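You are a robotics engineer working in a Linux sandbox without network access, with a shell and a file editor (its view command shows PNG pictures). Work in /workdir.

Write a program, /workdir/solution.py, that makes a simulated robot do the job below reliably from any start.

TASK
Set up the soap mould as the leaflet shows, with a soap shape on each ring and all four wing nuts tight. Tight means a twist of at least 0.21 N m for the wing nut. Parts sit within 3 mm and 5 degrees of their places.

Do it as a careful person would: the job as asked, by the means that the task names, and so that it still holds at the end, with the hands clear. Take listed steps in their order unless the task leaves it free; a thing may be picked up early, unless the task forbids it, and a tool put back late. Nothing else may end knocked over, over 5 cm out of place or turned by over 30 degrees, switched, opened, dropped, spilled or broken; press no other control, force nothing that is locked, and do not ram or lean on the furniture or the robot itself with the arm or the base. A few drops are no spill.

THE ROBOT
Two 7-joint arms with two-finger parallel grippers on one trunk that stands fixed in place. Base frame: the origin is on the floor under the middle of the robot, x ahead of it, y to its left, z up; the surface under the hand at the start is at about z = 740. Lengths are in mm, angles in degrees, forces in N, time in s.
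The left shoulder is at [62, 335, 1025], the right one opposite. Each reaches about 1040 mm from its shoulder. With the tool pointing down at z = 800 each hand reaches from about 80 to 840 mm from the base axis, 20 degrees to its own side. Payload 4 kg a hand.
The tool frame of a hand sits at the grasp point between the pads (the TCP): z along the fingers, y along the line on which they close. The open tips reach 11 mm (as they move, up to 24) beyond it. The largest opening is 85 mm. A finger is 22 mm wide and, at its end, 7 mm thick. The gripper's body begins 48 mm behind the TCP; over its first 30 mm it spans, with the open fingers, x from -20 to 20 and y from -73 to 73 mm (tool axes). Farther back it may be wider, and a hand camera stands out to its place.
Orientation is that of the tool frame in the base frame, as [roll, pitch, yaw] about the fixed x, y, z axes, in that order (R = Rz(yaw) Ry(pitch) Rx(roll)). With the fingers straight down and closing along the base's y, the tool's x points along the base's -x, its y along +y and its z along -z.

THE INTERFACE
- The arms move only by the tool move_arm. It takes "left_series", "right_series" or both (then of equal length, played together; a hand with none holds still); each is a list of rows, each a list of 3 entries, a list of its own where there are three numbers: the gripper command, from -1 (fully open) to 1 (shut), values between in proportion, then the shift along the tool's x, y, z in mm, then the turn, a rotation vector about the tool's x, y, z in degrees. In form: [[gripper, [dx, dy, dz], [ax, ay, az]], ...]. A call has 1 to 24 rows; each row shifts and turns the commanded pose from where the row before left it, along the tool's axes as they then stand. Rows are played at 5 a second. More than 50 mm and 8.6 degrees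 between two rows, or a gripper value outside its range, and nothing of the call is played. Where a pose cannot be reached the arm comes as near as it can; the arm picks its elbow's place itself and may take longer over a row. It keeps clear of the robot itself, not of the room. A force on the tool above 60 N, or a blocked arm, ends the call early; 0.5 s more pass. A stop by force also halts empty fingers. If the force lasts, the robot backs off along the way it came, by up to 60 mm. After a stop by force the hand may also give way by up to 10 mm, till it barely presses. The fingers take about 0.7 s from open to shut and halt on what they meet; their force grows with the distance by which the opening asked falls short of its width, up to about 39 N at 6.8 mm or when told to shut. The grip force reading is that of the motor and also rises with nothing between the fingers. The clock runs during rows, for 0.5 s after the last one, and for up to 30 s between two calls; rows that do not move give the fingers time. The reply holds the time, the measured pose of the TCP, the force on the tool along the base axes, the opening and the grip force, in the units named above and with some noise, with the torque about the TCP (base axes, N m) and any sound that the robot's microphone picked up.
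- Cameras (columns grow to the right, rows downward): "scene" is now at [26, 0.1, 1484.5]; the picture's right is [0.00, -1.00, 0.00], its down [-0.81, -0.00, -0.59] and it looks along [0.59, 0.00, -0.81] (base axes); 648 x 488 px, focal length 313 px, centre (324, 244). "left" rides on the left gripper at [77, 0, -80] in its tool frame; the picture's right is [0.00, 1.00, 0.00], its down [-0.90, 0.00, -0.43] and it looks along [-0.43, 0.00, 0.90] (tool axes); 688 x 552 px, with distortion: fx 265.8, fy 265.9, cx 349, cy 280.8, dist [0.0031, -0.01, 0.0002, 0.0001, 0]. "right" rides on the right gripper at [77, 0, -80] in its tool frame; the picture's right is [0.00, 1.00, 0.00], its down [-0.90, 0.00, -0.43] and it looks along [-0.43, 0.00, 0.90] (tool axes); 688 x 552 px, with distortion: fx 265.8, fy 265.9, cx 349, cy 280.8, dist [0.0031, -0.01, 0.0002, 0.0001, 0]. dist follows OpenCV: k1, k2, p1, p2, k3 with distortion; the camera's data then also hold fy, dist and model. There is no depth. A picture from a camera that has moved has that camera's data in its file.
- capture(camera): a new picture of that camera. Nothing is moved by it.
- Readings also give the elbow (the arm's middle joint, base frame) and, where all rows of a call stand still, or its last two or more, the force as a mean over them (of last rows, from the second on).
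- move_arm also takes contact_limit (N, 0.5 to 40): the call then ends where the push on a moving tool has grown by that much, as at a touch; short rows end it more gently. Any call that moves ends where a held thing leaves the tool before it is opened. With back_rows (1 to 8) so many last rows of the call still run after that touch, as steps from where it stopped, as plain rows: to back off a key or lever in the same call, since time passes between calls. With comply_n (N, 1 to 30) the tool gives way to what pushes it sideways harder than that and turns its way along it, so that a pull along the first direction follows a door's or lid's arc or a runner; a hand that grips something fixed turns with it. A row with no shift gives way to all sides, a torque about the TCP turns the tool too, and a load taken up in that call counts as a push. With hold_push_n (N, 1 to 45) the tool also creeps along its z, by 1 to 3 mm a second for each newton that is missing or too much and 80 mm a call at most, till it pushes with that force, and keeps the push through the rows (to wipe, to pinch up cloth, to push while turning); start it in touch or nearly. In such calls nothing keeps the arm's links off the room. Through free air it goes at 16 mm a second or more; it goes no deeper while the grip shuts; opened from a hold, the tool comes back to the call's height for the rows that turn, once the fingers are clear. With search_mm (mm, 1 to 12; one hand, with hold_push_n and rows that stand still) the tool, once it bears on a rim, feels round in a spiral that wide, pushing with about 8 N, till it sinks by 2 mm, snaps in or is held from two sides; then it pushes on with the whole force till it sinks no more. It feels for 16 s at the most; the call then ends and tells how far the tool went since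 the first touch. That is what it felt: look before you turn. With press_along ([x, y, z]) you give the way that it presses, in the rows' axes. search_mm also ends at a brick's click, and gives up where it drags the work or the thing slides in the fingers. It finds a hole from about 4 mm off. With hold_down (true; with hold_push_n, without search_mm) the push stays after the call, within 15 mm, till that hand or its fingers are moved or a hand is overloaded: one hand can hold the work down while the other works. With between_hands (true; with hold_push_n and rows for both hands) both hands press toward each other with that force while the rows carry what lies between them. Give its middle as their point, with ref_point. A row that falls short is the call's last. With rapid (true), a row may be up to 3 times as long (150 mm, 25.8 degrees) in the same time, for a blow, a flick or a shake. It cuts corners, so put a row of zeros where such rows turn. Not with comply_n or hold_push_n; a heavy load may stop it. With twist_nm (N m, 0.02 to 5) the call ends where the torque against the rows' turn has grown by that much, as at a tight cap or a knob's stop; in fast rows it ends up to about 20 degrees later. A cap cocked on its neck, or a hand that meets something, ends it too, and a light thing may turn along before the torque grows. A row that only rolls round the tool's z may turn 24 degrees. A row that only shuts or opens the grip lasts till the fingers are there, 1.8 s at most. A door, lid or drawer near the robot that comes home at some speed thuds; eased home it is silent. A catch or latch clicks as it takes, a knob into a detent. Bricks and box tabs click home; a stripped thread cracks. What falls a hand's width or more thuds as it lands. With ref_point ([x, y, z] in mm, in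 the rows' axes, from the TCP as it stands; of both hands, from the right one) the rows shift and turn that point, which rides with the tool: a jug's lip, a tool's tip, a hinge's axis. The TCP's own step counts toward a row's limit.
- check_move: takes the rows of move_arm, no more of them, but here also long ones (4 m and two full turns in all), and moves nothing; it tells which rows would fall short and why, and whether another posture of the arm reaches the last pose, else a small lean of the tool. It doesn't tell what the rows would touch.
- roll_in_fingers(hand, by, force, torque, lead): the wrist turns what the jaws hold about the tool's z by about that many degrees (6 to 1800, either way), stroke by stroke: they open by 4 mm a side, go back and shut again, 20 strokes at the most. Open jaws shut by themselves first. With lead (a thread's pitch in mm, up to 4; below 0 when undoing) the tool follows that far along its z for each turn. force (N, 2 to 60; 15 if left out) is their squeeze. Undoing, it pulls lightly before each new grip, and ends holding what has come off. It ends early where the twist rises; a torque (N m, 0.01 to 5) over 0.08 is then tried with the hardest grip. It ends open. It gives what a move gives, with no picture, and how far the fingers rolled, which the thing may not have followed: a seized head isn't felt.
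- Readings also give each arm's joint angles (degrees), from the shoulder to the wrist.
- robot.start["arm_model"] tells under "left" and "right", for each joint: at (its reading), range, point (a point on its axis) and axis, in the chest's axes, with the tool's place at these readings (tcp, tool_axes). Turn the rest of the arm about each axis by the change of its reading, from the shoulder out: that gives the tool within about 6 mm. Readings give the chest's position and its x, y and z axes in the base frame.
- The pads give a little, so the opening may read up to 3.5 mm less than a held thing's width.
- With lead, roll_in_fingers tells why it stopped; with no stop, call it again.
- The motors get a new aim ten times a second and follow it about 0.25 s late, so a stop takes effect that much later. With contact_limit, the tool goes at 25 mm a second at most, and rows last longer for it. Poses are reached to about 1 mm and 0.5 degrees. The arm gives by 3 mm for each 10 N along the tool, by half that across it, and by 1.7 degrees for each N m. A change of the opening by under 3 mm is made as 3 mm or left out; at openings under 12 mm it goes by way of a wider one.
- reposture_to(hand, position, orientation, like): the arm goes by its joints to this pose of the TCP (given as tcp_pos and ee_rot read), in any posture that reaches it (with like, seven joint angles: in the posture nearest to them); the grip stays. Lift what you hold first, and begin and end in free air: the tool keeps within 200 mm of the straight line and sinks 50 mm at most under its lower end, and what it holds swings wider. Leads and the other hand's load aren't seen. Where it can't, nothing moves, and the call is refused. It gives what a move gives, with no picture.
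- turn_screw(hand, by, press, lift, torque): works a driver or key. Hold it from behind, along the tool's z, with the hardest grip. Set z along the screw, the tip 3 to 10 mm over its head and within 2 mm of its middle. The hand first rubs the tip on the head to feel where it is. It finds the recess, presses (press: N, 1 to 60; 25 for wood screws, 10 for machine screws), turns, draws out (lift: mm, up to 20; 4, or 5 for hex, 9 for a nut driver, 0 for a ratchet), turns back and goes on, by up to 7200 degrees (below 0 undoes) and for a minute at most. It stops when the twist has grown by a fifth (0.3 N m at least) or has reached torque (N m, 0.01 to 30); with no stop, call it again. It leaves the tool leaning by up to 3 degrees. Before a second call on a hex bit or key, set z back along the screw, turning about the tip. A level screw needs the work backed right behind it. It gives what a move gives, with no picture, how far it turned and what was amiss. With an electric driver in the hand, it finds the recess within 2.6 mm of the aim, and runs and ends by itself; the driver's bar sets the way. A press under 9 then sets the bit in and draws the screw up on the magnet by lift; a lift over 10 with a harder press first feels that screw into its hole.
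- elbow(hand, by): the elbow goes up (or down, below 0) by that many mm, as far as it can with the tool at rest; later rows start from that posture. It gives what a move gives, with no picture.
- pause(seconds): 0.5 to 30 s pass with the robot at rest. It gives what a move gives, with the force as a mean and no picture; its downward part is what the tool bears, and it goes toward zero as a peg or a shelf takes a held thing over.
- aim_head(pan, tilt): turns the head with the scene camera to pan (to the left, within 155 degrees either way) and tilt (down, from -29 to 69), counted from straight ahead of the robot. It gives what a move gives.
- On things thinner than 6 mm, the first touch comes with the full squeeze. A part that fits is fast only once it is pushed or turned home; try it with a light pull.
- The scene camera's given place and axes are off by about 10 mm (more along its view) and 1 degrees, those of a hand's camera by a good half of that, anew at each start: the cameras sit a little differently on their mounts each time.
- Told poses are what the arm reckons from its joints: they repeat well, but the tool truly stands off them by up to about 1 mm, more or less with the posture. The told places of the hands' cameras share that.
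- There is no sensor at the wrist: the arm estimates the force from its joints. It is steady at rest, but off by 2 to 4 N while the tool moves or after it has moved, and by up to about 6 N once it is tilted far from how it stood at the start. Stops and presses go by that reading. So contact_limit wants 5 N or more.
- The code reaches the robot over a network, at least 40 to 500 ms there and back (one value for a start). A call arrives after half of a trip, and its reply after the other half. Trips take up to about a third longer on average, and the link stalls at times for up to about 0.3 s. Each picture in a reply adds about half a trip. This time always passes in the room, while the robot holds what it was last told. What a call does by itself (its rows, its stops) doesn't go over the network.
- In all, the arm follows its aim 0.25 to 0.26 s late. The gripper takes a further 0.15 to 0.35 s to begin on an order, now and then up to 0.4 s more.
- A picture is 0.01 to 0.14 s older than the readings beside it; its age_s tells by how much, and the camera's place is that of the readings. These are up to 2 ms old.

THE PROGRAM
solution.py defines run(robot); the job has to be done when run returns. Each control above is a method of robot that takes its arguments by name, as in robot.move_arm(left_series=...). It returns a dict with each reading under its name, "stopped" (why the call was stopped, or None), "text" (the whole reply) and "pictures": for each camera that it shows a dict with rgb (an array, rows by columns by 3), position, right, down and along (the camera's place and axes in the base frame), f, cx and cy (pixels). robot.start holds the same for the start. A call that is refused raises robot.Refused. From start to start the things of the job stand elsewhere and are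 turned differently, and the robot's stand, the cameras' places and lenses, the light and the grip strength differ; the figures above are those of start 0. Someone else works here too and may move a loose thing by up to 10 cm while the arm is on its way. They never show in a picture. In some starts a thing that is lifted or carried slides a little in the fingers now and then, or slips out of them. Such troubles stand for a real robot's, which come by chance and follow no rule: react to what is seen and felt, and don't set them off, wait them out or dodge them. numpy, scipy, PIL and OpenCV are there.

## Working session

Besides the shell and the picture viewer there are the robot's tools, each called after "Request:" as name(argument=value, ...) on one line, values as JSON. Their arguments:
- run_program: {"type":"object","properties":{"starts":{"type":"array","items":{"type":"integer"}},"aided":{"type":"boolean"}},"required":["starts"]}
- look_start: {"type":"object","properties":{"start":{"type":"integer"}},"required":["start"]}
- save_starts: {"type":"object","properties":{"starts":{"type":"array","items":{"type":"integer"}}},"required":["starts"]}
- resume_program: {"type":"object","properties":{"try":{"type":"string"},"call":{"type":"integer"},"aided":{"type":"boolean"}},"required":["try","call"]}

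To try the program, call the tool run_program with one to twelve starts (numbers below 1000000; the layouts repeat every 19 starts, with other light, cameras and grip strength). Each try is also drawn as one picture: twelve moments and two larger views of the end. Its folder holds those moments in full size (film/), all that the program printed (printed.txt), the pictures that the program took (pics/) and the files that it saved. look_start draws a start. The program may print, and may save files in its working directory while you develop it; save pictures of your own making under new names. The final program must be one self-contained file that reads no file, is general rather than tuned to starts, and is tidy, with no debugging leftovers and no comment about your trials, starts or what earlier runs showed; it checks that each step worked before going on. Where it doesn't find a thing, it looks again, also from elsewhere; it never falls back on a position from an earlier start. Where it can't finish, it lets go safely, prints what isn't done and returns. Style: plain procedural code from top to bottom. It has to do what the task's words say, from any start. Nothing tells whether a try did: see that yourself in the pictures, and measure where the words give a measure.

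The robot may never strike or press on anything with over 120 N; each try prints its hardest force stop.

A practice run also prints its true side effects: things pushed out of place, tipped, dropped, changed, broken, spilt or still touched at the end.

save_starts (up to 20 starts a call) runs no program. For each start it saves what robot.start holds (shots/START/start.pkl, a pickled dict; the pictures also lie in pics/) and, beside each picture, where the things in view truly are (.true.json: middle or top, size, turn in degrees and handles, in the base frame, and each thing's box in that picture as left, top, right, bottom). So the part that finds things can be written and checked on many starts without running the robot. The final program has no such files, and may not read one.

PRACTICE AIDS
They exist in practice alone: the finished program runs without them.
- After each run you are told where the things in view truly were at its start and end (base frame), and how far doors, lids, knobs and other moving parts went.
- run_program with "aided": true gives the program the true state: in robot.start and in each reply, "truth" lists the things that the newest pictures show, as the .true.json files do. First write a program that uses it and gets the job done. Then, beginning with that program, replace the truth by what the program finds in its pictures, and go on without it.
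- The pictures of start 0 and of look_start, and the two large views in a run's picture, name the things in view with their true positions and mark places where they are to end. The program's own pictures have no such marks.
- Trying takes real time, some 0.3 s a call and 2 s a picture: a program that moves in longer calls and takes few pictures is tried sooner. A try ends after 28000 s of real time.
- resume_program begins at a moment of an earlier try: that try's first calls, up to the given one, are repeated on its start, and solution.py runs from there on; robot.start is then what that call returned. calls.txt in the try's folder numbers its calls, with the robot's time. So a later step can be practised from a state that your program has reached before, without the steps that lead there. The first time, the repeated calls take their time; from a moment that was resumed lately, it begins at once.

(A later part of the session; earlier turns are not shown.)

```bash
cd /workdir; cat src/c_see.py
```

```text
# ---------------------------------------------------------------- seeing

# Hue, its tolerance, the saturation that counts in full and the least brightness, against the table's.
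COLOURS = {'pine': (-60, 16, 0.22, -0.25), 'brown': (-33, 15, 0.2, -0.75), 'blue': (135, 30, 0.18, -0.6),
           'red': (4, 16, 0.45, -0.7), 'yellow': (-80, 14, 0.5, -0.35), 'purple': (50, 20, 0.3, -0.7),
           'brass': (-74, 20, 0.3, -1.6)}


SPREAD = 0.2


def camera_pose(picture):
    pose = frame(picture['position'])
    pose[:3, :3] = Rotation.from_matrix(np.array([picture[k] for k in ('right', 'down', 'along')]).T).as_matrix()
    return pose


def look(robot, hand):
    arm = arms[hand]
    note(robot.pause(seconds=0.5))
    picture = robot.capture(camera=hand)['pictures'][hand]
    rgb = picture['rgb'].astype(np.float32)
    view = dict(hand=hand, tool=arm['tool'], pose=arm['tool'] @ arm['mount'], width=arm['width'],
                focal=np.array([picture['f'], picture['fy']]), centre=np.array([picture['cx'], picture['cy']]),
                dist=picture['dist'], rgb=rgb, light=cv2.GaussianBlur((rgb / 255) ** 2.2, (0, 0), 0.7))
    view['clear'] = clear_of_hand(view)
    return view


def look_from_head(robot):
    picture = robot.capture(camera='scene')['pictures']['scene']
    return dict(pose=camera_pose(picture), focal=np.full(2, picture['f']), dist=np.zeros(5),
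                centre=np.array([picture['cx'], picture['cy']]), rgb=picture['rgb'].astype(np.float32))


def project(view, points):
    local = apply(inverse(view['pose']), points)
    depth = np.maximum(local[..., 2], 1.0)
    x, y = local[..., 0] / depth, local[..., 1] / depth
    r2 = np.minimum(x * x + y * y, 3.5)
    k1, k2, p1, p2, k3 = view['dist']
    scale = 1 + r2 * (k1 + r2 * (k2 + r2 * k3))
    return np.stack([x * scale + 2 * p1 * x * y + p2 * (r2 + 2 * x * x),
                     y * scale + p1 * (r2 + 2 * y * y) + 2 * p2 * x * y], -1) * view['focal'] + view['centre']


def sample(image, pixels, how=cv2.INTER_LINEAR):
    pixels = np.clip(pixels, -1e4, 1e4).astype(np.float32)
    return cv2.remap(image, pixels[..., 0], pixels[..., 1], how)


def blank(mask, view, pose, boxes, margin):
    """Strikes boxes from a mask of the picture."""
    for box in boxes:
        points = apply(pose, corners(box))
        if apply(inverse(view['pose']), points)[:, 2].min() > 5:
            ends = np.linspace(points[:, None], points[None], 4).reshape(-1, 3)
            hull = cv2.convexHull(np.clip(project(view, ends), -3000, 3000).round().astype(np.int32))
            cv2.fillConvexPoly(mask, hull, 0)
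            cv2.polylines(mask, [hull], True, 0, 2 * margin + 1)


def clear_of_hand(view):
    mask = np.zeros(view['rgb'].shape[:2], np.uint8)
    mask[4:-4, 4:-4] = 1
    blank(mask, view, view['tool'], hand_boxes(view['width']), 2 if arms[view['hand']]['calibrated'] else 20)
    other = arms[OTHER[view['hand']]]
    blank(mask, view, other['tool'], np.vstack([hand_boxes(other['width']), WRIST_BOXES]), 2)
    return mask


def tones(view):
    """Redness, blueness and brightness of each pixel, as logarithms against the table's."""
    if 'tones' not in view:
        log = np.log(cv2.GaussianBlur(view['rgb'], (0, 0), 0.8) + 6)
        values = np.dstack([log[..., 0] - log[..., 1], log[..., 2] - log[..., 1], log.max(2)])
        lit = values[(view['clear'] > 0) & (values[..., 2] > 4.4) & (values[..., 2] < 5.54)][::7]
        arm = arms[view['hand']]
        if 'table' not in arm:
            cool = lit[:, 1] - lit[:, 0]
            arm['table'] = np.median(lit[cool > np.percentile(cool, 85) - 0.08], 0)
        like = lit[np.linalg.norm(lit[:, :2] - arm['table'][:2], axis=1) < 0.05]
        view['tones'] = values - (np.median(like, 0) if len(like) > 1500 else arm['table'])
    return view['tones']


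def likeness(view, colour):
    """How much each pixel looks like this colour, from 0 to 1."""
    red, blue, bright = np.moveaxis(tones(view), 2, 0)
    saturation = np.hypot(red, blue)
    if colour == 'white':
        return np.clip(1.6 - saturation / 0.15, 0, 1) * np.clip((bright + 0.3) / 0.7, 0, 1)
    if colour == 'busy':
        return np.maximum(np.clip(saturation / 0.12 - 0.7, 0, 1), np.clip(bright / 0.12 - 1, 0, 1))
    hue, tolerance, full, darkest = COLOURS[colour]
    off = wrap(np.degrees(np.arctan2(blue, red)) - hue) / tolerance
    return (np.exp(-0.5 * off ** 4) * np.clip(2 * saturation / full - 1, 0, 1)
            * np.clip((bright - darkest) / 0.25 + 0.3, 0, 1)).astype(np.float32)


def hidden(points, eye, bodies):
    covered = np.zeros(len(points), bool)
    for body in bodies:
        local, solids = inverse(body['pose']), PARTS[body['kind']]['solids']
        origin = apply(local, eye)
        rays = (apply(local, points) - origin + 1e-9)[:, None]
        low, high = (solids[:, :3] + 0.15 - origin) / rays, (solids[:, 3:] - 0.15 - origin) / rays
        enter, leave = np.minimum(low, high).max(2), np.maximum(low, high).min(2)
        covered |= ((enter < leave) & (enter < 1) & (leave > 0)).any(1)
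    return covered


def edge_points(view, body):
    """Points a few pixels apart along a body's edges, with their directions and weights."""
    model, eye = PARTS[body['kind']], view['pose'][:3, 3]
    edges = [model['edges']]
    for x, y, radius, low, high in model['posts']:
        sight = (x, y) - apply(inverse(body['pose']), eye)[:2]
        across = np.array([-sight[1], sight[0]]) * radius / max(np.linalg.norm(sight), 1)
        edges += [[*side, low, *side, high, 0.7] for side in ((x, y) + across, (x, y) - across)]
    edges = np.vstack(edges)
    starts, spans = apply(body['pose'], edges[:, :3]), (edges[:, 3:6] - edges[:, :3]) @ body['pose'][:3, :3].T
    sights = starts + spans / 2 - eye
    pixels = np.linalg.norm(np.cross(spans, sights), axis=1) * view['focal'][0] / (sights ** 2).sum(1)
    counts = np.clip(pixels / 3, 1, 120).astype(int)
    index = np.repeat(np.arange(len(edges)), counts)
    shares = np.concatenate([(np.arange(n) + 0.5) / n for n in counts])
    weights = edges[:, 6] * np.minimum(pixels / 3, 1)
    directions = spans / np.linalg.norm(spans, axis=1)[:, None]
    return starts[index] + spans[index] * shares[:, None], directions[index], weights[index]


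def trace(view, bodies, blockers, reach):
    """How strongly the picture changes across the bodies' visible edges, up to reach pixels to each side."""
    points, directions, weights = map(np.concatenate, zip(*[edge_points(view, body) for body in bodies]))
    pixels = project(view, points)
    seen = sample(view['clear'], pixels[None], cv2.INTER_NEAREST)[0] > 0
    near = [body for body in blockers if apart(body['pose'], bodies[0]['pose']) < 330]
    seen[seen] = ~hidden(points[seen], view['pose'][:3, 3], bodies + near)
    if seen.sum() < 8:
        return None
    points, directions, weights, pixels = points[seen], directions[seen], weights[seen], pixels[seen]
    along = project(view, points + 0.2 * directions) - pixels
    along /= np.linalg.norm(along, axis=1)[:, None] + 1e-9
    normal = np.c_[-along[:, 1], along[:, 0]]
    gain = np.stack([((project(view, points + 0.1 * axis) - pixels) * normal).sum(1) * 10 for axis in np.eye(3)], 1)
    offsets = np.arange(-np.ceil(reach) - 1.5, np.ceil(reach) + 1.6, 0.5)
    lines = pixels[:, None] + normal[:, None] * offsets[:, None]
    profile = sum(sample(view['light'], lines + side * along[:, None], cv2.INTER_CUBIC) for side in (-1, 0, 1)) / 3
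    rise = profile[:, 3:] - profile[:, :-3]
    change = np.linalg.norm(rise, axis=2)
    level = np.maximum(profile[:, 3:] + profile[:, :-3], 0).mean(2) / 2 + 0.01
    strength = np.clip(change / level ** 0.6 / 0.16 - 0.15, 0, 1)
    strength *= sample(view['clear'], (lines[:, 3:] + lines[:, :-3]) / 2, cv2.INTER_NEAREST)
    arm = points - bodies[0]['pose'][:3, 3]
    return dict(offsets=(offsets[3:] + offsets[:-3]) / 2, change=change, strength=strength, weights=weights,
                jacobian=np.c_[gain, np.cross(arm, gain)], sense=np.sign(rise.sum(2)), pixels=pixels)


def nearest_edges(traced, reach):
    """For each point the offset of the likeliest edge in the picture, its strength and its brighter side."""
    change, offsets = traced['change'], traced['offsets']
    peaks = (change[:, 1:-1] > change[:, :-2]) & (change[:, 1:-1] >= change[:, 2:])
    score = peaks * traced['strength'][:, 1:-1] * np.exp(-0.5 * (offsets[1:-1] / (0.6 * reach)) ** 2)
    rows, best = np.arange(len(change)), score.argmax(1) + 1
    before, peak, after = (change[rows, best + k] for k in (-1, 0, 1))
    fine = np.clip(0.25 * (before - after) / np.minimum(before - 2 * peak + after, -1e-9), -0.5, 0.5)
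    return offsets[best] + fine, traced['strength'][rows, best] * (score.max(1) > 0), traced['sense'][rows, best]


def move_bodies(bodies, twist):
    change = twisted(bodies[0]['pose'], twist) @ inverse(bodies[0]['pose'])
    for body in bodies:
        body['pose'] = change @ body['pose']


def sweep(views, bodies, blockers, shift, turn, plane=np.eye(4)):
    """Moves the bodies in the x-y plane of this frame, by up to a shift and a turn about the
    first one's origin, to where most of their edges show."""
    model = PARTS[bodies[0]['kind']]
    top = apply(bodies[0]['pose'], (0, 0, model['height']))
    scale = views[0]['focal'][0] / max(min(np.linalg.norm(view['pose'][:3, 3] - top) for view in views) / 1.2, 70)
    size = np.abs(model['top']).max()
    swing = np.radians(turn) * size
    step = max(1.2 / scale, shift / 10, swing / 8)
    shifts, swings = (np.arange(-round(limit / step), round(limit / step) + 1) * step for limit in (shift, swing))
    grid = np.stack(np.meshgrid(shifts, shifts, swings), -1).reshape(-1, 3)
    twists = np.c_[grid[:, :2] @ plane[:3, :2].T, np.outer(grid[:, 2] / size, plane[:3, 2])]
    score = np.zeros(len(grid))
    for view in views:
        traced = trace(view, bodies, blockers, min(60, (1.4 * shift + swing) * scale))
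        if traced:
            change, offsets = traced['change'], traced['offsets']
            crests = traced['strength'] * (change >= cv2.dilate(change, np.ones((1, 3), np.uint8)))
            spread = 2 * int(step * scale) + 1
            crests = cv2.blur(cv2.dilate(crests, np.ones((1, spread), np.uint8)), (spread, 1))
            rows = np.arange(0, len(crests), 1 + len(crests) // 400)
            columns = ((twists @ traced['jacobian'][rows].T - offsets[0]) * 2).round().astype(int)
            shown = crests[rows, np.clip(columns, 0, len(offsets) - 1)]
            score += shown @ traced['weights'][rows] * len(crests) / len(rows)
    distance = (grid ** 2).sum(1) / (2 * shift ** 2 + swing ** 2)
    move_bodies(bodies, twists[np.argmax(score * (1 - 0.1 * distance))])


def fit(views, bodies, blockers, slack, reaches=(5, 3, 2, 1.5), axes=np.eye(4)):
    """Moves the bodies as one onto their edges in the pictures. slack: how far they may be off along and
    about each of the axes. Returns the share of their visible edges that the pictures bear out."""
    start, support, both = bodies[0]['pose'], 0.0, np.kron(np.eye(2), axes[:3, :3])
    stiffness = both @ np.diag(1 / (np.r_[slack[:3], np.radians(slack[3:])] + 1e-4) ** 2) @ both.T
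    for reach in reaches:
        traces = [t for t in (trace(view, bodies, blockers, reach) for view in views) if t]
        if not traces:
            return 0.0
        offsets, strengths, senses = zip(*[nearest_edges(t, reach) for t in traces])
        offsets, strengths = np.concatenate(offsets), np.concatenate(strengths)
        jacobian, weights = (np.concatenate([t[key] for t in traces]) for key in ('jacobian', 'weights'))
        # Bright areas spread by a part of a pixel; how far is one more unknown for each picture.
        jacobian = np.c_[jacobian, block_diag(*senses).T]
        prior = block_diag(stiffness, np.eye(len(traces)) / SPREAD ** 2)
        so_far = np.r_[twist_between(start, bodies[0]['pose']), np.zeros(len(traces))]
        twist = 0 * so_far
        for width in (0.6 * reach, 0.4 * reach, 0.25 * reach, 0.25 * reach):
            trust = 4 * weights * strengths / (1 + ((offsets - jacobian @ twist) / width) ** 2) ** 2
            twist = np.linalg.solve(jacobian.T @ (jacobian * trust[:, None]) + prior,
                                    jacobian.T @ (trust * offsets) - prior @ so_far)
        move_bodies(bodies, twist[:6])
        agrees = (np.abs(offsets - jacobian @ twist) < 0.8) * np.minimum(2 * strengths, 1)
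        support = agrees @ weights / (weights.sum() + 3)
    return support


ON_TABLE = (10, 10, 0, 0, 0, 10)
ON_MOULD = (5, 5, 0.3, 0.02, 0.02, 3)


def plan_view(views, colour, known, centre, span, height, step):
    """The pictures' likeness to a colour on a level plane, with known things struck out."""
    xs, ys = (centre[k] + np.arange(-span[k], span[k] + step / 2, step) for k in (0, 1))
    grid = np.dstack([*np.meshgrid(xs, ys), np.full((len(ys), len(xs)), height)])
    total, weights = 0, 1e-9
    for view in views:
        mask = view['clear'].copy()
        for body in known:
            if body['kind'] != 'rack':
                blank(mask, view, body['pose'], PARTS[body['kind']]['bulk'], 2)
        pixels, sights = project(view, grid), view['pose'][:3, 3] - grid
        distance = np.linalg.norm(sights, axis=2)
        weight = sample(mask, pixels, cv2.INTER_NEAREST) * (sights[..., 2] / distance) ** 6 * (300 / distance) ** 2
        total, weights = total + weight * sample(likeness(view, colour), pixels), weights + weight
    return (total / weights).astype(np.float32), xs, ys


def stencil(kind, yaw, step):
    """A filter for the part's top against a band around it."""
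    top = PARTS[kind]['top']
    outline = apply(frame(yaw=yaw), np.c_[top, np.zeros(len(top))])[:, :2] / step
    band = int(8 / step)
    half = np.abs(outline).max(0).astype(int) + band + 2
    inside = np.zeros(2 * half[::-1] + 1, np.uint8)
    cv2.fillPoly(inside, [((outline + half) * 16).round().astype(np.int32)], 1, shift=4)
    around = cv2.dilate(inside, cv2.getStructuringElement(cv2.MORPH_ELLIPSE, (2 * band + 1,) * 2)) - inside
    return (inside / inside.sum() - around / around.sum()).astype(np.float32)


def sightings(kind, views, known, centre, span, count):
    """The likeliest places of a part by its colour and outline, best first, with their scores."""
    model = PARTS[kind]
    size = np.abs(model['top']).max()
    step = 1.5 if size < 30 or max(span) < 200 else 2.5
    scene, xs, ys = plan_view(views, model['colour'], known, centre, np.add(span, size), TABLE + model['height'], step)
    yaws = np.arange(0, model['period'], 12) if size < 30 else np.arange(0, 180, 2.5)
    best, best_yaw = np.full(scene.shape, -1.0, np.float32), np.zeros(scene.shape)
    for yaw in yaws:
        score = cv2.filter2D(scene, -1, stencil(kind, yaw, step), borderType=cv2.BORDER_CONSTANT)
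        best_yaw[score > best] = yaw
        best = np.maximum(best, score)
    best *= np.outer(np.abs(ys - centre[1]) <= span[1], np.abs(xs - centre[0]) <= span[0])
    found = []
    for _ in range(count):
        row, column = np.unravel_index(best.argmax(), best.shape)
        pose = frame((xs[column], ys[row], TABLE), best_yaw[row, column])
        found.append((float(best[row, column]), pose))
        taken = rectangle(*(np.abs(model['top']).max(0) + 12))
        outline = (apply(pose, np.c_[taken, np.zeros(4)])[:, :2] - (xs[0], ys[0])) / step
        cv2.fillPoly(best, [outline.round().astype(np.int32)], 0)
    return found


def groove_contrast(views, body):
    """How much more a wall's top is broken on its grooved side than on the other."""
    half_width = PARTS[body['kind']]['top'][:, 1].max()
    middles = (0,) if body['kind'] == 'end wall' else (-97, -31, 31, 97)
    total = 0.0
    for view, middle in product(views, middles):
        strips = np.dstack([*np.meshgrid(middle + np.arange(-16.0, 17), np.array([1, -1]) * (half_width - 2.5)),
                            np.full((2, 33), 40)])
        pixels = project(view, apply(body['pose'], strips))
        if sample(view['clear'], pixels, cv2.INTER_NEAREST).all():
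            colours = np.log(sample(view['rgb'], pixels) + 6)
            plain = np.linspace(colours[:, :5].mean(1), colours[:, -5:].mean(1), 33, axis=1)
            breaks = cv2.blur(np.linalg.norm(colours - plain, axis=2), (3, 1))[:, 10:-10].max(1)
            total += (breaks[0] - breaks[1]) * np.linalg.norm(pixels[0, 0] - pixels[0, -1]) / 33
    return total


def best_fit(kind, poses, views, known, reaches):
    bodies = [thing(kind, pose) for pose in poses]
    return max(((fit(views, [body], known, ON_TABLE, reaches), body) for body in bodies), key=lambda result: result[0])


def measure(kind, pose, views, known, heights=None, shift=10):
    """The part that fits best near this pose, whichever way round, and how well it fits."""
    model, starts = PARTS[kind], []
    small = is_small(kind)
    views = sorted(views, key=lambda view: apart(view['pose'], pose))[:3]
    for height, turn in product([pose[2, 3]] if heights is None else heights, range(0, model['period'], 36) if small else (0,)):
        body = thing(kind, frame((*pose[:2, 3], height), yaw_of(pose) + turn))
        sweep(views, [body], known, shift, 20 if small else 3)
        starts.append(body['pose'])
    support, body = best_fit(kind, starts, views, known, (5, 3, 2, 1.5))
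    if not small and kind != 'base':
        slid = [body['pose'] @ frame((along, 0, 0)) for along in range(-21, 22, 3)]
        body = best_fit(kind, slid, views, known, (3, 1.5))[1]
        if kind.endswith('wall') and groove_contrast(views, body) < 0:
            body['pose'] = body['pose'] @ frame(yaw=180)
        support = fit(views, [body], known, ON_TABLE, (3, 2, 1.5))
    turn = wrap(yaw_of(body['pose']) - yaw_of(pose), model['period'])
    body['pose'] = frame(body['pose'][:3, 3], yaw_of(pose) + turn)
    return support, body
```

```bash
cd /workdir; cat src/d_survey.py src/e_grip.py
```

```text
# ---------------------------------------------------------------- getting to know the table

KIT = {'long wall': 2, 'clamp bar': 2, 'end wall': 2, 'long divider': 1, 'cross divider': 2,
       'heart': 2, 'flower': 2, 'star': 2, 'wing nut': 4}
WHOLE_TABLE = ((530, 0), (370, 720))
PLAN, PLAN_SCALE = np.array([101.4, 45.2]), 0.324    # where on the leaflet its plan is, and how large
# Two rounds of looks over the table for each hand: the camera's x and y, its azimuth and its lean.
TOURS = {'left': ([(400, 580, 90, 5), (450, 330, 90, 5), (380, 130, 90, 0)],
                  [(600, 560, 60, 5), (600, 300, 0, 0), (330, 330, 140, 5)]),
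         'right': ([(380, -230, 90, -15), (450, -200, 90, 5), (450, 20, 90, 5)],
                   [(600, -250, 60, -10), (600, -60, 0, 0), (350, -200, 140, 5)])}
CAMERA = np.array([77.0, 0, -80])


def wake(robot):
    start = robot.start
    chest = frame(start['chest position'])
    chest[:3, :3] = np.array(start['chest axes']).T
    things.clear()
    for hand in HANDS:
        model = start['arm_model'][hand]
        arms[hand] = dict(model=model, chest=chest, shoulder=apply(chest, model['point'][1]), grip=-1.0,
                          calibrated=False, parked=True)
    note(start)
    room['wall'] = min(arms['right']['shoulder'][1] - 105, start['right_elbow'][1] - 65)
    for hand in HANDS:
        arms[hand]['mount'] = inverse(arms[hand]['tool']) @ camera_pose(start['pictures'][hand])
    for hand in HANDS[::-1]:
        straighten(robot, hand, rest_pose(hand))


def with_camera_at(position, azimuth, lean=0.0):
    pose = tool_frame(STILL, azimuth, lean)
    return shifted(pose, position - apply(pose, CAMERA))


def look_over_table(robot, hand, tour=0):
    views = []
    for x, y, azimuth, lean in TOURS[hand][tour]:
        travel(robot, hand, with_camera_at((x, y, TABLE + 370), azimuth, lean))
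        views.append(look(robot, hand))
    return views


def look_around(robot, centre):
    hand, views = 'left' if centre[1] > 0 else 'right', []
    for aside in (50, -50):
        spot = np.clip(centre + (aside, 30), (400, -230), (620, 600))
        travel(robot, hand, with_camera_at((*spot, TABLE + 350), 90, 5))
        views.append(look(robot, hand))
    return views


def find_leaflet(robot):
    """The place at which a leaning sheet is brightest against what lies around it."""
    for pan, tilt in ((0, 48), (12, 42), (-12, 42)):
        note(robot.aim_head(pan=pan, tilt=tilt))
        view = look_from_head(robot)
        bright = np.log(cv2.GaussianBlur(view['rgb'].min(2), (0, 0), 1.0) + 6)
        rims = [rectangle(210 + margin, 148.5 + margin) + (0, 148.5) for margin in (-7, 9)]
        rims = on_sheet([np.linspace(rim, np.roll(rim, -1, 0), 14)[1:-1].reshape(-1, 2) for rim in rims])
        best = (0, (800, 0), 0)
        for step, count, turn in ((10, 36, 3), (2, 6, 0.7)):
            offsets = np.arange(-count, count + 1) * step
            feet = np.stack(np.meshgrid(best[1][0] + offsets, best[1][1] + offsets, TABLE), -1).reshape(-1, 3)
            for yaw in best[2] + turn * np.arange(-10, 11):
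                inside, outside = (sample(bright, project(view, feet[:, None] + apply(frame(yaw=yaw), rim)))
                                   for rim in rims)
                scores = (np.clip(inside - outside, -0.3, 0.3) * (outside > 2.5)).mean(1) / 0.3
                best = max(best, (scores.max(), tuple(feet[scores.argmax()]), yaw))
        if best[0] > 0.5:
            return thing('leaflet', frame(*best[1:]))
    raise Trouble('the leaflet is not to be seen')


def find_base(views, centre, span):
    known = others(*mould())
    for _, pose in sightings('base', views, known, centre, span, 3):
        nearest = min(views, key=lambda view: apart(view['pose'], pose))
        for turn in (0, 90):
            support, base = measure('base', pose @ frame(yaw=turn), [nearest], [], shift=25)
            if support > 0.5:
                return base


def calibrate(robot, hand, base, earlier):
    """Finds how the camera sits on the hand, from views of the base from all sides."""
    arm, views = arms[hand], []
    middle = apply(base['pose'], (0, 0, FLOOR))
    outward = bearing(hand, tool_frame(middle, 0))
    for turn, aside, height in ((90, 70, 220), (90, -70, 240), (0, 60, 210), (-90, -50, 230)):
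        azimuth = outward + turn
        spot = middle + apply(frame(yaw=azimuth), (50, aside, height))
        travel(robot, hand, with_camera_at(spot, azimuth, 5))
        views.append(look(robot, hand))
    marks = np.c_[rectangle(130, 100), np.full(4, FLOOR)]
    for shift in (16, 3):
        seen = []
        for view in views:
            body = thing('base', base['pose'])
            sweep([view], [body], [], shift, 2)
            if fit([view], [body], [], (10, 10, 10, 3, 3, 3), (8, 5, 3, 2, 1.5)) > 0.5:
                seen.append((view['tool'], apply(inverse(view['pose']) @ body['pose'], marks)))
        if len(seen) < 3:
            raise Trouble('the %s camera cannot be calibrated' % hand)

        def misfit(x):
            place = apply(frame((x[6], x[7], TABLE), x[8]), marks)
            mount = twisted(arm['mount'], x[:6])
            return np.concatenate([(apply(tool @ mount, points) - place).ravel() for tool, points in seen])

        result = least_squares(misfit, np.r_[np.zeros(6), base['pose'][:2, 3], yaw_of(base['pose'])])
        base['pose'] = frame((*result.x[6:8], TABLE), result.x[8])
        arm.update(mount=twisted(arm['mount'], result.x[:6]), calibrated=True)
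        for view in views + earlier:
            view['pose'] = view['tool'] @ arm['mount']
            view['clear'] = clear_of_hand(view)
    print('%s camera calibrated to %.2f mm' % (hand, result.fun.std()))  # dev
    return views


def missing():
    return [kind for kind, count in KIT.items() if len(all_of(kind)) < count]


def find_missing(views, centre, span):
    """Adds to what is known the missing parts that show in this stretch of the table."""
    for kind in missing():
        count, found = KIT[kind] - len(all_of(kind)), []
        for score, pose in sightings(kind, views, things, centre, span, count + 3):
            if score > 0.12 and sum(support > 0.7 for support, _ in found) < count:
                found.append(measure(kind, pose, views, things, (TABLE, TABLE + RACK) if kind in RACKED else None))
                report('found %.2f' % score, *found[-1])  # dev
        for support, body in sorted(found, key=lambda result: -result[0]):
            if support > 0.55 and kind in missing() and all(apart(body['pose'], t['pose']) > 15 for t in all_of(kind)):
                things.append(body)


def survey(robot):
    leaflet = find_leaflet(robot)
    things.append(leaflet)
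    for tour in (0, 1):
        views = {'left': look_over_table(robot, 'left', tour)}
        base = find_base(views['left'], *WHOLE_TABLE)
        if base:
            break
    else:
        raise Trouble('the mould base is not to be seen')
    things.append(base)
    views['left'] += calibrate(robot, 'left', base, views['left'])
    views['right'] = look_over_table(robot, 'right')
    views['right'] += calibrate(robot, 'right', base, views['right'])
    views = views['left'] + views['right']
    sweep(views, [leaflet], [], 25, 3)
    fit(views, [leaflet], [], ON_TABLE)
    find_missing(views, *WHOLE_TABLE)
    room['wall'] = min([room['wall']] + [t['pose'][1, 3] - 90 for t in things])
    things.extend(thing('rack', raised(t['pose'], TABLE - t['pose'][2, 3])) for t in all_of('long divider'))


def find_mould_anew(robot):
    base = all_of('base')[0]
    views = look_around(robot, base['pose'][:2, 3])
    sweep(views, mould(), [], 15, 3)
    if fit(views, mould(), [], ON_TABLE) < 0.55:
        seen = find_base(views, base['pose'][:2, 3], (150, 150))
        if seen:
            turn = wrap(yaw_of(seen['pose']) - yaw_of(base['pose']), 180)
            move_bodies(mould(), np.r_[seen['pose'][:3, 3] - base['pose'][:3, 3], 0, 0, np.radians(turn)])
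        if fit(views, mould(), [], ON_TABLE) < 0.5:
            raise Trouble('the mould is not to be found')


def take_stock(robot, kind, centre):
    """Sets right what is known round this spot, then looks over the whole table while a part of this kind is missing."""
    views = look_around(robot, centre)
    for body in loose(*KIT):
        if np.linalg.norm(body['pose'][:2, 3] - centre) < 130:
            support, seen = measure(body['kind'], body['pose'], views, others(body))
            report('stock', support, seen)  # dev
            body['pose'] = seen['pose']
            if support < 0.55:
                things[:] = others(body)
    find_missing(views, centre, (170, 170))
    for tour, hand in product((0, 1), HANDS):
        if kind in missing():
            find_missing(look_over_table(robot, hand, tour), *WHOLE_TABLE)


def read_plan(view, sheet):
    """The places of the soaps in the leaflet's plan, or None."""
    xs, ys = np.arange(-150, 150, 1.5), np.arange(-120, 120, 1.5)
    pixels = project(view, apply(sheet, on_sheet(PLAN + PLAN_SCALE * np.dstack(np.meshgrid(xs, ys)))))
    shapes = []
    for kind in SOAPS:
        scene = sample(likeness(view, PARTS[kind]['colour']) * view['clear'], pixels).astype(np.float32)
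        scores = np.array([cv2.filter2D(scene, -1, stencil(kind, yaw, 1.5)) for yaw in (0, 180)])
        for _ in range(2):
            turned, row, column = np.unravel_index(scores.argmax(), scores.shape)
            if scores.max() < 0.3:
                return None
            shapes.append((kind, xs[column], ys[row], 180 * turned))
            scores[:, np.hypot(*np.meshgrid(xs - xs[column], ys - ys[row])) < 35] = 0
    spots = np.array([shape[1:3] for shape in shapes])
    misses = np.linalg.norm((spots - spots.mean(0))[:, None] - RINGS, axis=2)
    if misses.min(0).max() > 20:
        return None
    return [(kind, frame((*RINGS[ring], LINER), yaw)) for (kind, _, _, yaw), ring in zip(shapes, misses.argmin(1))]


def read_leaflet(robot):
    sheet = all_of('leaflet')[0]['pose']
    spot = frame(apply(sheet, on_sheet(PLAN)), yaw_of(sheet))
    options = [(hand, with_camera_at(apply(spot, (-back, side * 30, 170)), yaw_of(sheet) + side * 90))
               for back in (90, 130) for hand in HANDS for side in (1, -1)]
    for hand, pose in sorted(options, key=lambda option: -min(posture(*option)[1], 25))[:3]:
        travel(robot, hand, pose)
        plan = read_plan(look(robot, hand), sheet)
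        if plan:
            return plan
    raise Trouble('the leaflet cannot be read')




# ---------------------------------------------------------------- choosing a grip

# The sides that the camera may be on, how far the fingers sit toward it, and how high their tips may be.
GRIPS = {'long wall': ((0, 180), 10, (12, 22)), 'end wall': ((0, 180), 0, (14, 22)),
         'long divider': ((0, 180), 0, (14, 22)), 'cross divider': ((0, 180), 22, (14, 22)),
         'clamp bar': ((0, 180), 0, (3,)), 'heart': (range(0, 360, 90), 0, (9,)), 'star': (range(0, 360, 36), 0, (9,)),
         'flower': (range(30, 390, 60), 0, (9,)), 'wing nut': (range(0, 360, 90), 0, (3,))}
HOVER = 90.0


def grip_on(kind, turn, offset, tips, lean):
    """The tool's pose in the part's frame, and the part's width between the pads."""
    across = PARTS[kind]['top'] @ frame(yaw=turn)[:2, 1]
    slant = np.radians(lean)
    reach = finger_tip(np.ptp(across))
    position = (offset - (reach - 12) * np.sin(slant), (across.max() + across.min()) / 2,
                tips + reach * np.cos(slant) + 11 * abs(np.sin(slant)))
    return frame(yaw=turn) @ tool_frame(position, 0, lean), np.ptp(across)


def clearance(tool, opening, bodies):
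    """How far the hand, with its camera and wrist, keeps from these bodies."""
    boxes = np.vstack([hand_boxes(opening), WRIST_BOXES])
    points = apply(tool, np.vstack([
        np.stack(np.meshgrid(*[np.linspace(box[k], box[k + 3], 5) for k in range(3)]), -1).reshape(-1, 3)
        for box in boxes]))
    gap = np.inf
    for body in bodies:
        if apart(body['pose'], tool) < 400:
            local, bulk = apply(inverse(body['pose']), points)[:, None], PARTS[body['kind']]['bulk']
            gap = min(gap, np.maximum(bulk[:, :3] - local, local - bulk[:, 3:]).max(2).min())
    return gap


def footprint(hand, joints, tool):
    """Points under the forearm and the hand."""
    return np.vstack([np.linspace(elbow(hand, joints), wrist(tool), 6), tool[:3, 3]])[:, :2]


def ease(hand, tool, opening, bodies, other_arm=None):
    """How well this hand can work at this pose; below 0 it cannot."""
    joints, margin = posture(hand, tool)
    margin = min(margin, posture(hand, raised(tool, HOVER + 30))[1]) - 4
    if margin < 0:
        return margin
    other_arm = np.array([REST[OTHER[hand]][:2]]) if other_arm is None else other_arm
    gap = np.linalg.norm(footprint(hand, joints, tool)[:, None] - other_arm, axis=2).min() - 230
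    gap = min(gap, clearance(tool, opening, bodies), off_wall(tool),
              elbow(hand, joints)[1] - room['wall'] - ELBOW_ROOM)
    if gap < 0.5:
        return gap - 0.5
    toward_back = 0.15 * max(0, apply(tool, CAMERA)[0] - 800)
    across = 0.06 * max(0, -SIDE[hand] * tool[1, 3] - 60)
    return max(1, min(margin, 20) + 3 * min(gap, 7) + 10 - toward_back - across)


def choose_grip(body, goals, bodies):
    """The hand and grip that suit both where the part is and one of these goals, or None."""
    kind, best = body['kind'], None
    turns, offset, heights = GRIPS[kind]
    if kind in RACKED and body['pose'][2, 3] < TABLE + RACK / 2:
        heights = heights[1:]
    for lean, tips in product((0, 12, -12, 24, -20, 34), heights):
        for hand in HANDS:
            for turn in turns:
                hold, width = grip_on(kind, turn, offset, tips, lean)
                taking = ease(hand, body['pose'] @ hold, width + 12, bodies)
                for end in goals if taking > 0 else ():
                    setting = ease(hand, end @ hold, width + 6, bodies)
                    score = taking + setting + min(taking, setting) - 1.2 * abs(lean) - tips + heights[0]
                    score += 4 * (not arms[hand]['parked'])
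                    if setting > 0 and (not best or score > best['score']):
                        best = dict(score=score, hand=hand, hold=hold, width=width, tips=tips, goal=end)
        if best and best['score'] > 125:
            break
    return best


def free_spots(body):
    """Poses on the table, among the other things, with room for this part; those in easy reach first."""
    top, places = PARTS[body['kind']]['top'], np.array([t['pose'][:2, 3] for t in things])
    outline = np.linspace(top, np.roll(top, -1, 0), 8).reshape(-1, 2)
    spots = [frame((x, y, TABLE), yaw) for x in range(300, 700, 40) for y in range(-360, 440, 40)
             for yaw in range(0, 360, 45)]
    points = np.array([apply(spot, np.c_[outline, np.zeros(len(outline))]) for spot in spots])
    free = ((points[..., :2] > places.min(0)) & (points[..., :2] < places.max(0))).all((1, 2))
    for other in others(body):
        local, bulk = apply(inverse(other['pose']), points)[..., None, :2], PARTS[other['kind']]['bulk']
        free &= np.maximum(bulk[:, :2] - local, local - bulk[:, 3:5]).max(3).min((1, 2)) > 35
    return sorted(compress(spots, free), key=lambda spot: np.hypot(spot[0, 3] - 450, spot[1, 3]))


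def choose_relay(body, goals):
    """A grip that takes the part to a free spot from which it can get to its goal, or None."""
    for spot in free_spots(body)[:240:3]:
        grip = choose_grip(body, [spot], others(body))
        onward = grip and choose_grip(dict(body, pose=spot), goals, others(body))
        if onward and onward['score'] > 60:
            return grip
```

```bash
cd /workdir; cat src/f_handle.py
```

```text
# ---------------------------------------------------------------- taking and setting parts

def lower(robot, hand, depth):
    """Goes straight down, till the hand meets something."""
    return move(robot, hand, raised(arms[hand]['tool'], -depth), 2.5, contact_limit=8)


def release(robot, hand):
    if arms[hand]['grip'] == 1:
        set_grip(robot, hand, arms[hand]['width'] + 7)
    move(robot, hand, raised(arms[hand]['tool'], np.clip(CARRY + 60 - arms[hand]['tool'][2, 3], 0, HOVER)), 15)
    set_grip(robot, hand, 85)


def line_up(robot, hand, body, goal):
    """Brings the held part's underside to this pose. The joints stick against small turns, so
    a tilt is left as it is, and a turn is made by way of a larger one."""
    size = np.abs(PARTS[body['kind']]['top']).max()
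    for _ in range(6):
        now = arms[hand]['tool'] @ body['held']
        shift, turn = goal[:3, 3] - now[:3, 3], wrap(yaw_of(goal) - yaw_of(now))
        askew = abs(np.radians(turn)) * size > 0.28
        if not askew and np.hypot(*shift[:2]) < 0.4 and abs(shift[2]) < 1.5:
            break
        shift[:2] *= 0.7
        turns = (np.sign(turn) * -1.0, 0.7 * turn) if askew else (0,)
        follow(robot, hand, [twisted(now, np.r_[shift, 0, 0, np.radians(by)]) @ inverse(body['held']) for by in turns])
    print('      line up', _, shift.round(2), round(turn, 2))  # dev


def watch(robot, hand, target):
    """Posts this hand's camera to see an upright plate from the side. False if there is no room."""
    busy = arms[OTHER[hand]]
    other_arm, options = footprint(OTHER[hand], busy['joints'], busy['tool']), []
    for direction, (reach, lean) in product(range(0, 360, 15), ((350, -15), (370, -28))):
        broadside = abs(np.sin(np.radians(direction - yaw_of(target))))
        pose = with_camera_at(apply(frame(target[:3, 3], direction), (reach, 0, 240)), direction, lean)
        if broadside > 0.45 and SIDE[hand] * (pose[1, 3] - target[1, 3]) > 0 and pose[0, 3] > 230:
            score = ease(hand, pose, 85, things, other_arm)
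            if score > 25:
                options.append((score + 15 * broadside, pose))
    if options:
        arms[hand]['parked'] = False
        if not glide(robot, hand, way_to(hand, max(options, key=lambda option: option[0])[1])):
            return True
        print('      WATCH FAILED')  # dev
    park(robot, hand)
    return False


def side_view(robot, hand, held):
    """A picture from the watching hand, its pose set right by the mould in it; none if that does not show."""
    view, seen = look(robot, hand), [dict(t) for t in mould()]
    sweep([view], seen, [held], 5, 1)
    support = fit([view], seen, [held], (5, 5, 2, 0.2, 0.2, 3))
    print('      side view %.2f' % support, twist_between(all_of('base')[0]['pose'], seen[0]['pose'])[:3].round(1))  # dev
    view['pose'] = all_of('base')[0]['pose'] @ inverse(seen[0]['pose']) @ view['pose']
    return [view] if support > 0.45 else []


def measure_in_hand(views, body):
    """Updates how the part sits in the fingers, and tells how well it is seen there. The hand's own
    camera, whose view comes first, cannot tell the height and tilt of a thin part."""
    tool, results = views[0]['tool'], []
    trials = [(0, 0, (1, 1, 0, 0, 0, 1))] if len(views) == 1 else []
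    if len(views) > 1 or body['kind'] not in RACKED:
        trials += [(shift, turn, (3, 1, 3, 0, 3, 1)) for shift, turn in ((0, 0), (8, 6), (14, 22))]
    for shift, turn, slack in trials:
        seen = thing(body['kind'], tool @ body['held'])
        if shift:
            sweep(views[-1:], [seen], others(body), shift, turn, tool[:, [2, 0, 1, 3]])
        fit(views, [seen], others(body), slack, (5, 3, 2, 1.5, 1.5), tool)
        support = np.mean([fit([view], [dict(seen)], others(body), np.zeros(6), (1.5,)) for view in views])
        results.append((support - 0.03 * len(results), seen))
    print('      trials', [round(r[0], 2) for r in results])  # dev
    support, seen = max(results, key=lambda result: result[0])
    body.update(pose=seen['pose'], held=inverse(tool) @ seen['pose'])
    return support


def take(robot, body, grip):
    """Grips and lifts the part. False if it is found to lie otherwise than the grip was chosen for."""
    hand, hold, kind = grip['hand'], grip['hold'], body['kind']
    travel(robot, hand, raised(body['pose'] @ hold, HOVER))
    support, seen = measure(kind, body['pose'], [look(robot, hand)], others(body))
    report('hover', support, seen)  # dev
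    if support < 0.55:
        raise Trouble('the %s is not where it was' % kind)
    change, body['pose'] = distance(body['pose'], seen['pose'], 60), seen['pose']
    if change > 8:
        return False
    arms[hand]['grip'] = grip_for(grip['width'] + 12)
    above = PARTS[kind]['bulk'][:, 5].max() - grip['tips'] + 14
    check(move(robot, hand, raised(body['pose'] @ hold, above), 15))
    support = fit([look(robot, hand)], [body], others(body), (1, 1, 0, 0, 0, 1))
    report('near', support, body)  # dev
    if support < 0.45:
        raise Trouble('the %s is not where it was' % kind)
    move(robot, hand, raised(body['pose'] @ hold, above - 6))
    if move(robot, hand, body['pose'] @ hold, 4, contact_limit=8):
        raise Trouble('the fingers met something beside the %s' % kind)
    opening = arms[hand]['width']
    set_grip(robot, hand, 0)
    print('      width', arms[hand]['width'], round(grip['width'], 1))  # dev
    if abs(arms[hand]['width'] - grip['width']) > 2.5:
        set_grip(robot, hand, opening)
        raise Trouble('the %s is not square in the fingers' % kind)
    body.update(held=inverse(hold), taken_from=body['pose'])
    arms[hand]['load'] = body
    if move(robot, hand, raised(arms[hand]['tool'], 20), 7):
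        raise Trouble('the %s did not come up' % kind)
    return True


def set_down(robot, hand, body, spot):
    travel(robot, hand, raised(spot @ inverse(body['held']), 45))
    line_up(robot, hand, body, raised(spot, 18))
    lower(robot, hand, 20)
    release(robot, hand)
    body['pose'] = spot


def see_held(robot, hand, body, watched):
    """Measures the mould and the held part in fresh pictures."""
    view, before = look(robot, hand), body['held']
    body['pose'] = view['tool'] @ body['held']
    seen = fit([view], mould(), [body], ON_MOULD)
    if seen < 0.45:
        raise Trouble('the mould is not where it was')
    held = measure_in_hand([view] + (side_view(robot, OTHER[hand], body) if watched else []), body)
    slid = twist_between(before, body['held'])  # dev
    print('      held %.2f mould %.2f slid' % (held, seen), slid[:3].round(1), np.degrees(slid[3:]).round(1))  # dev
    report('      ', held, body)  # dev
    if held < 0.4:
        raise Trouble('the %s is not to be seen in the fingers' % body['kind'])
    return view


def aim(robot, hand, body, anchor, place, height, watched):
    """Brings the held part level and this high over its place, as the cameras see it."""
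    for _ in range(6):
        view = see_held(robot, hand, body, watched)
        if anchor['kind'] == 'stud':
            was = anchor['pose']  # dev
            support = fit([view], [anchor], [body], (1.5, 1.5, 0, 0, 0, 0))
            print('      stud %.2f' % support, twist_between(was, anchor['pose'])[:2].round(1))  # dev
        goal = raised(anchor['pose'] @ place, height)
        error = twist_between(body['pose'], goal)
        print('      off', error[:3].round(1), np.degrees(error[3:]).round(1))  # dev
        if np.linalg.norm(error[:3]) < 4 and np.degrees(np.linalg.norm(error[3:5])) < (3 if is_small(body['kind']) else 1.3):
            return
        if move(robot, hand, goal @ inverse(body['held']), 5, contact_limit=10):
            check(move(robot, hand, raised(arms[hand]['tool'], 10)))
    raise Trouble('the %s cannot be held still over its place' % body['kind'])


def wiggle(robot, hand, size):
    """Sinks slowly while swaying along and across the part, so that an end that has caught slips in."""
    start = arms[hand]['tool']
    phases = np.linspace(0, 2 * np.pi, 25)[1:]
    shifts = np.c_[0.8 * size * np.sin(2 * phases), size * np.sin(3 * phases), -phases]
    poses = [shifted(start, shift) for shift in apply(frame(yaw=yaw_of(start)), shifts)]
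    stopped = follow(robot, hand, poses, contact_limit=12)
    if stopped:
        move(robot, hand, raised(start, arms[hand]['tool'][2, 3] - start[2, 3] + 1))
    print('      wiggle', size, (arms[hand]['tool'][:3, 3] - start[:3, 3]).round(1), bool(stopped), arms[hand]['force'])  # dev


def feel_home(robot, hand, body, goal, entry):
    """Lowers the held part to its place. False if it stays caught on the way."""
    arm, home = arms[hand], (goal @ inverse(body['held']))[2, 3]
    line_up(robot, hand, body, raised(goal, entry + 5))
    for height, size in ((entry - 2, 1.5), (-2.5, 1.5), (-2.5, 2.2), (-2.5, 3), (-2.5, 0)):
        lower(robot, hand, arm['tool'][2, 3] - home - height)
        print('      lowered to %.1f' % (arm['tool'][2, 3] - home), arm['force'])  # dev
        if arm['tool'][2, 3] - home < 3:
            return True
        if size and body['kind'] not in SOAPS:
            wiggle(robot, hand, size)
    return False


def is_home(body, goal):
    """Whether the part, as last measured, is well within what the job allows."""
    miss = twist_between(goal, body['pose'])
    turn, tilt = np.degrees(abs(miss[5])), np.linalg.norm(miss[3:5])
    high = miss[2] + tilt * np.abs(PARTS[body['kind']]['top']).max()
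    print('      home?', body['kind'], miss[:3].round(1), np.degrees(miss[3:]).round(1), round(high, 1))  # dev
    return np.hypot(*miss[:2]) < 2.2 and high < 3.5 and (turn < 3.5 or body['kind'] == 'wing nut')


def put(robot, body, grip, anchor, entry):
    """Sets the held part on its place. entry: how far over that its underside first meets the mould."""
    hand, kind, place = grip['hand'], body['kind'], inverse(anchor['pose']) @ grip['goal']
    high = max(entry + 25, TABLE + STUD_TOP + 25 - grip['goal'][2, 3])
    travel(robot, hand, raised(grip['goal'] @ inverse(body['held']), high))
    watched = not is_small(kind) and watch(robot, OTHER[hand], raised(grip['goal'], entry + 20))
    for _ in range(3):
        aim(robot, hand, body, anchor, place, entry + (25 if kind == 'wing nut' else 5), watched)
        if feel_home(robot, hand, body, anchor['pose'] @ place, entry):
            if not watched:
                break
            see_held(robot, hand, body, watched)
            if is_home(body, anchor['pose'] @ place):
                break
        depth = (anchor['pose'] @ place @ inverse(body['held']))[2, 3] + entry + 25 - arms[hand]['tool'][2, 3]
        check(move(robot, hand, raised(arms[hand]['tool'], depth), 6))
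    else:
        raise Trouble('the %s does not go home' % kind)
    release(robot, hand)
    view = look(robot, hand)
    body['pose'] = anchor['pose'] @ place
    fit([view], mould(), [body], ON_MOULD)
    support, seen = measure(kind, anchor['pose'] @ place, [view], mould(), shift=3) if is_small(kind) else (None, body)
    support = fit([view], [seen], mould(), (2, 2, 0, 0, 0, 2))
    body['pose'] = seen['pose']
    report('placed', support, body)  # dev
    if support < 0.45 or not is_home(body, anchor['pose'] @ place):
        raise Trouble('the %s has not stayed in its place' % kind)
    body.update(placed=True, place=inverse(all_of('base')[0]['pose']) @ anchor['pose'] @ place)
    if kind != 'wing nut':
        body['pose'] = anchor['pose'] @ place


def free_hands(robot):
    """Puts back what a hand holds, and draws the hands up."""
    for hand in HANDS:
        if holding(hand):
            body = arms[hand]['load']
            set_down(robot, hand, body, body['taken_from'])
        elif arms[hand]['grip'] > -1:
            release(robot, hand)


def recover(robot, kind, body):
    """Frees the hands, and finds the mould and the part again."""
    lost = [arms[hand]['tool'] for hand in HANDS if arms[hand]['grip'] == 1 and not holding(hand)]
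    free_hands(robot)
    find_mould_anew(robot)
    take_stock(robot, kind, (lost[0] if lost else (body or all_of('base')[0])['pose'])[:2, 3])


def set_part(robot, kind, anchor, place, entry):
    """Sets a part of this kind on a place given in the anchor's frame."""
    turns = range(0, 360, 45 if kind == 'wing nut' else PARTS[kind]['period'])
    for _ in range(8):
        body = None
        try:
            goals = [anchor['pose'] @ place @ frame(yaw=turn) for turn in turns]
            at_hand = [t for t in loose(kind) if apart(t['pose'], goals[0]) < 25] or loose(kind)
            options = [(grip, t) for t in at_hand for grip in [choose_grip(t, goals, others(t))] if grip]
            relays = [] if options else [(grip, t) for t in at_hand for grip in [choose_relay(t, goals)] if grip]
            if not options + relays:
                raise Trouble('no %s is within reach' % kind)
            grip, body = max(options + relays, key=lambda option: option[0]['score'])
            print(kind, grip['hand'], round(grip['score']), 'RELAY' if relays else '')  # dev
            if take(robot, body, grip):
                if options:
                    return put(robot, body, grip, anchor, entry)
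                set_down(robot, grip['hand'], body, grip['goal'])
        except Trouble as trouble:
            print('Trying again: %s.' % trouble)
            recover(robot, kind, body)
    raise Trouble('a %s cannot be set' % kind)
```

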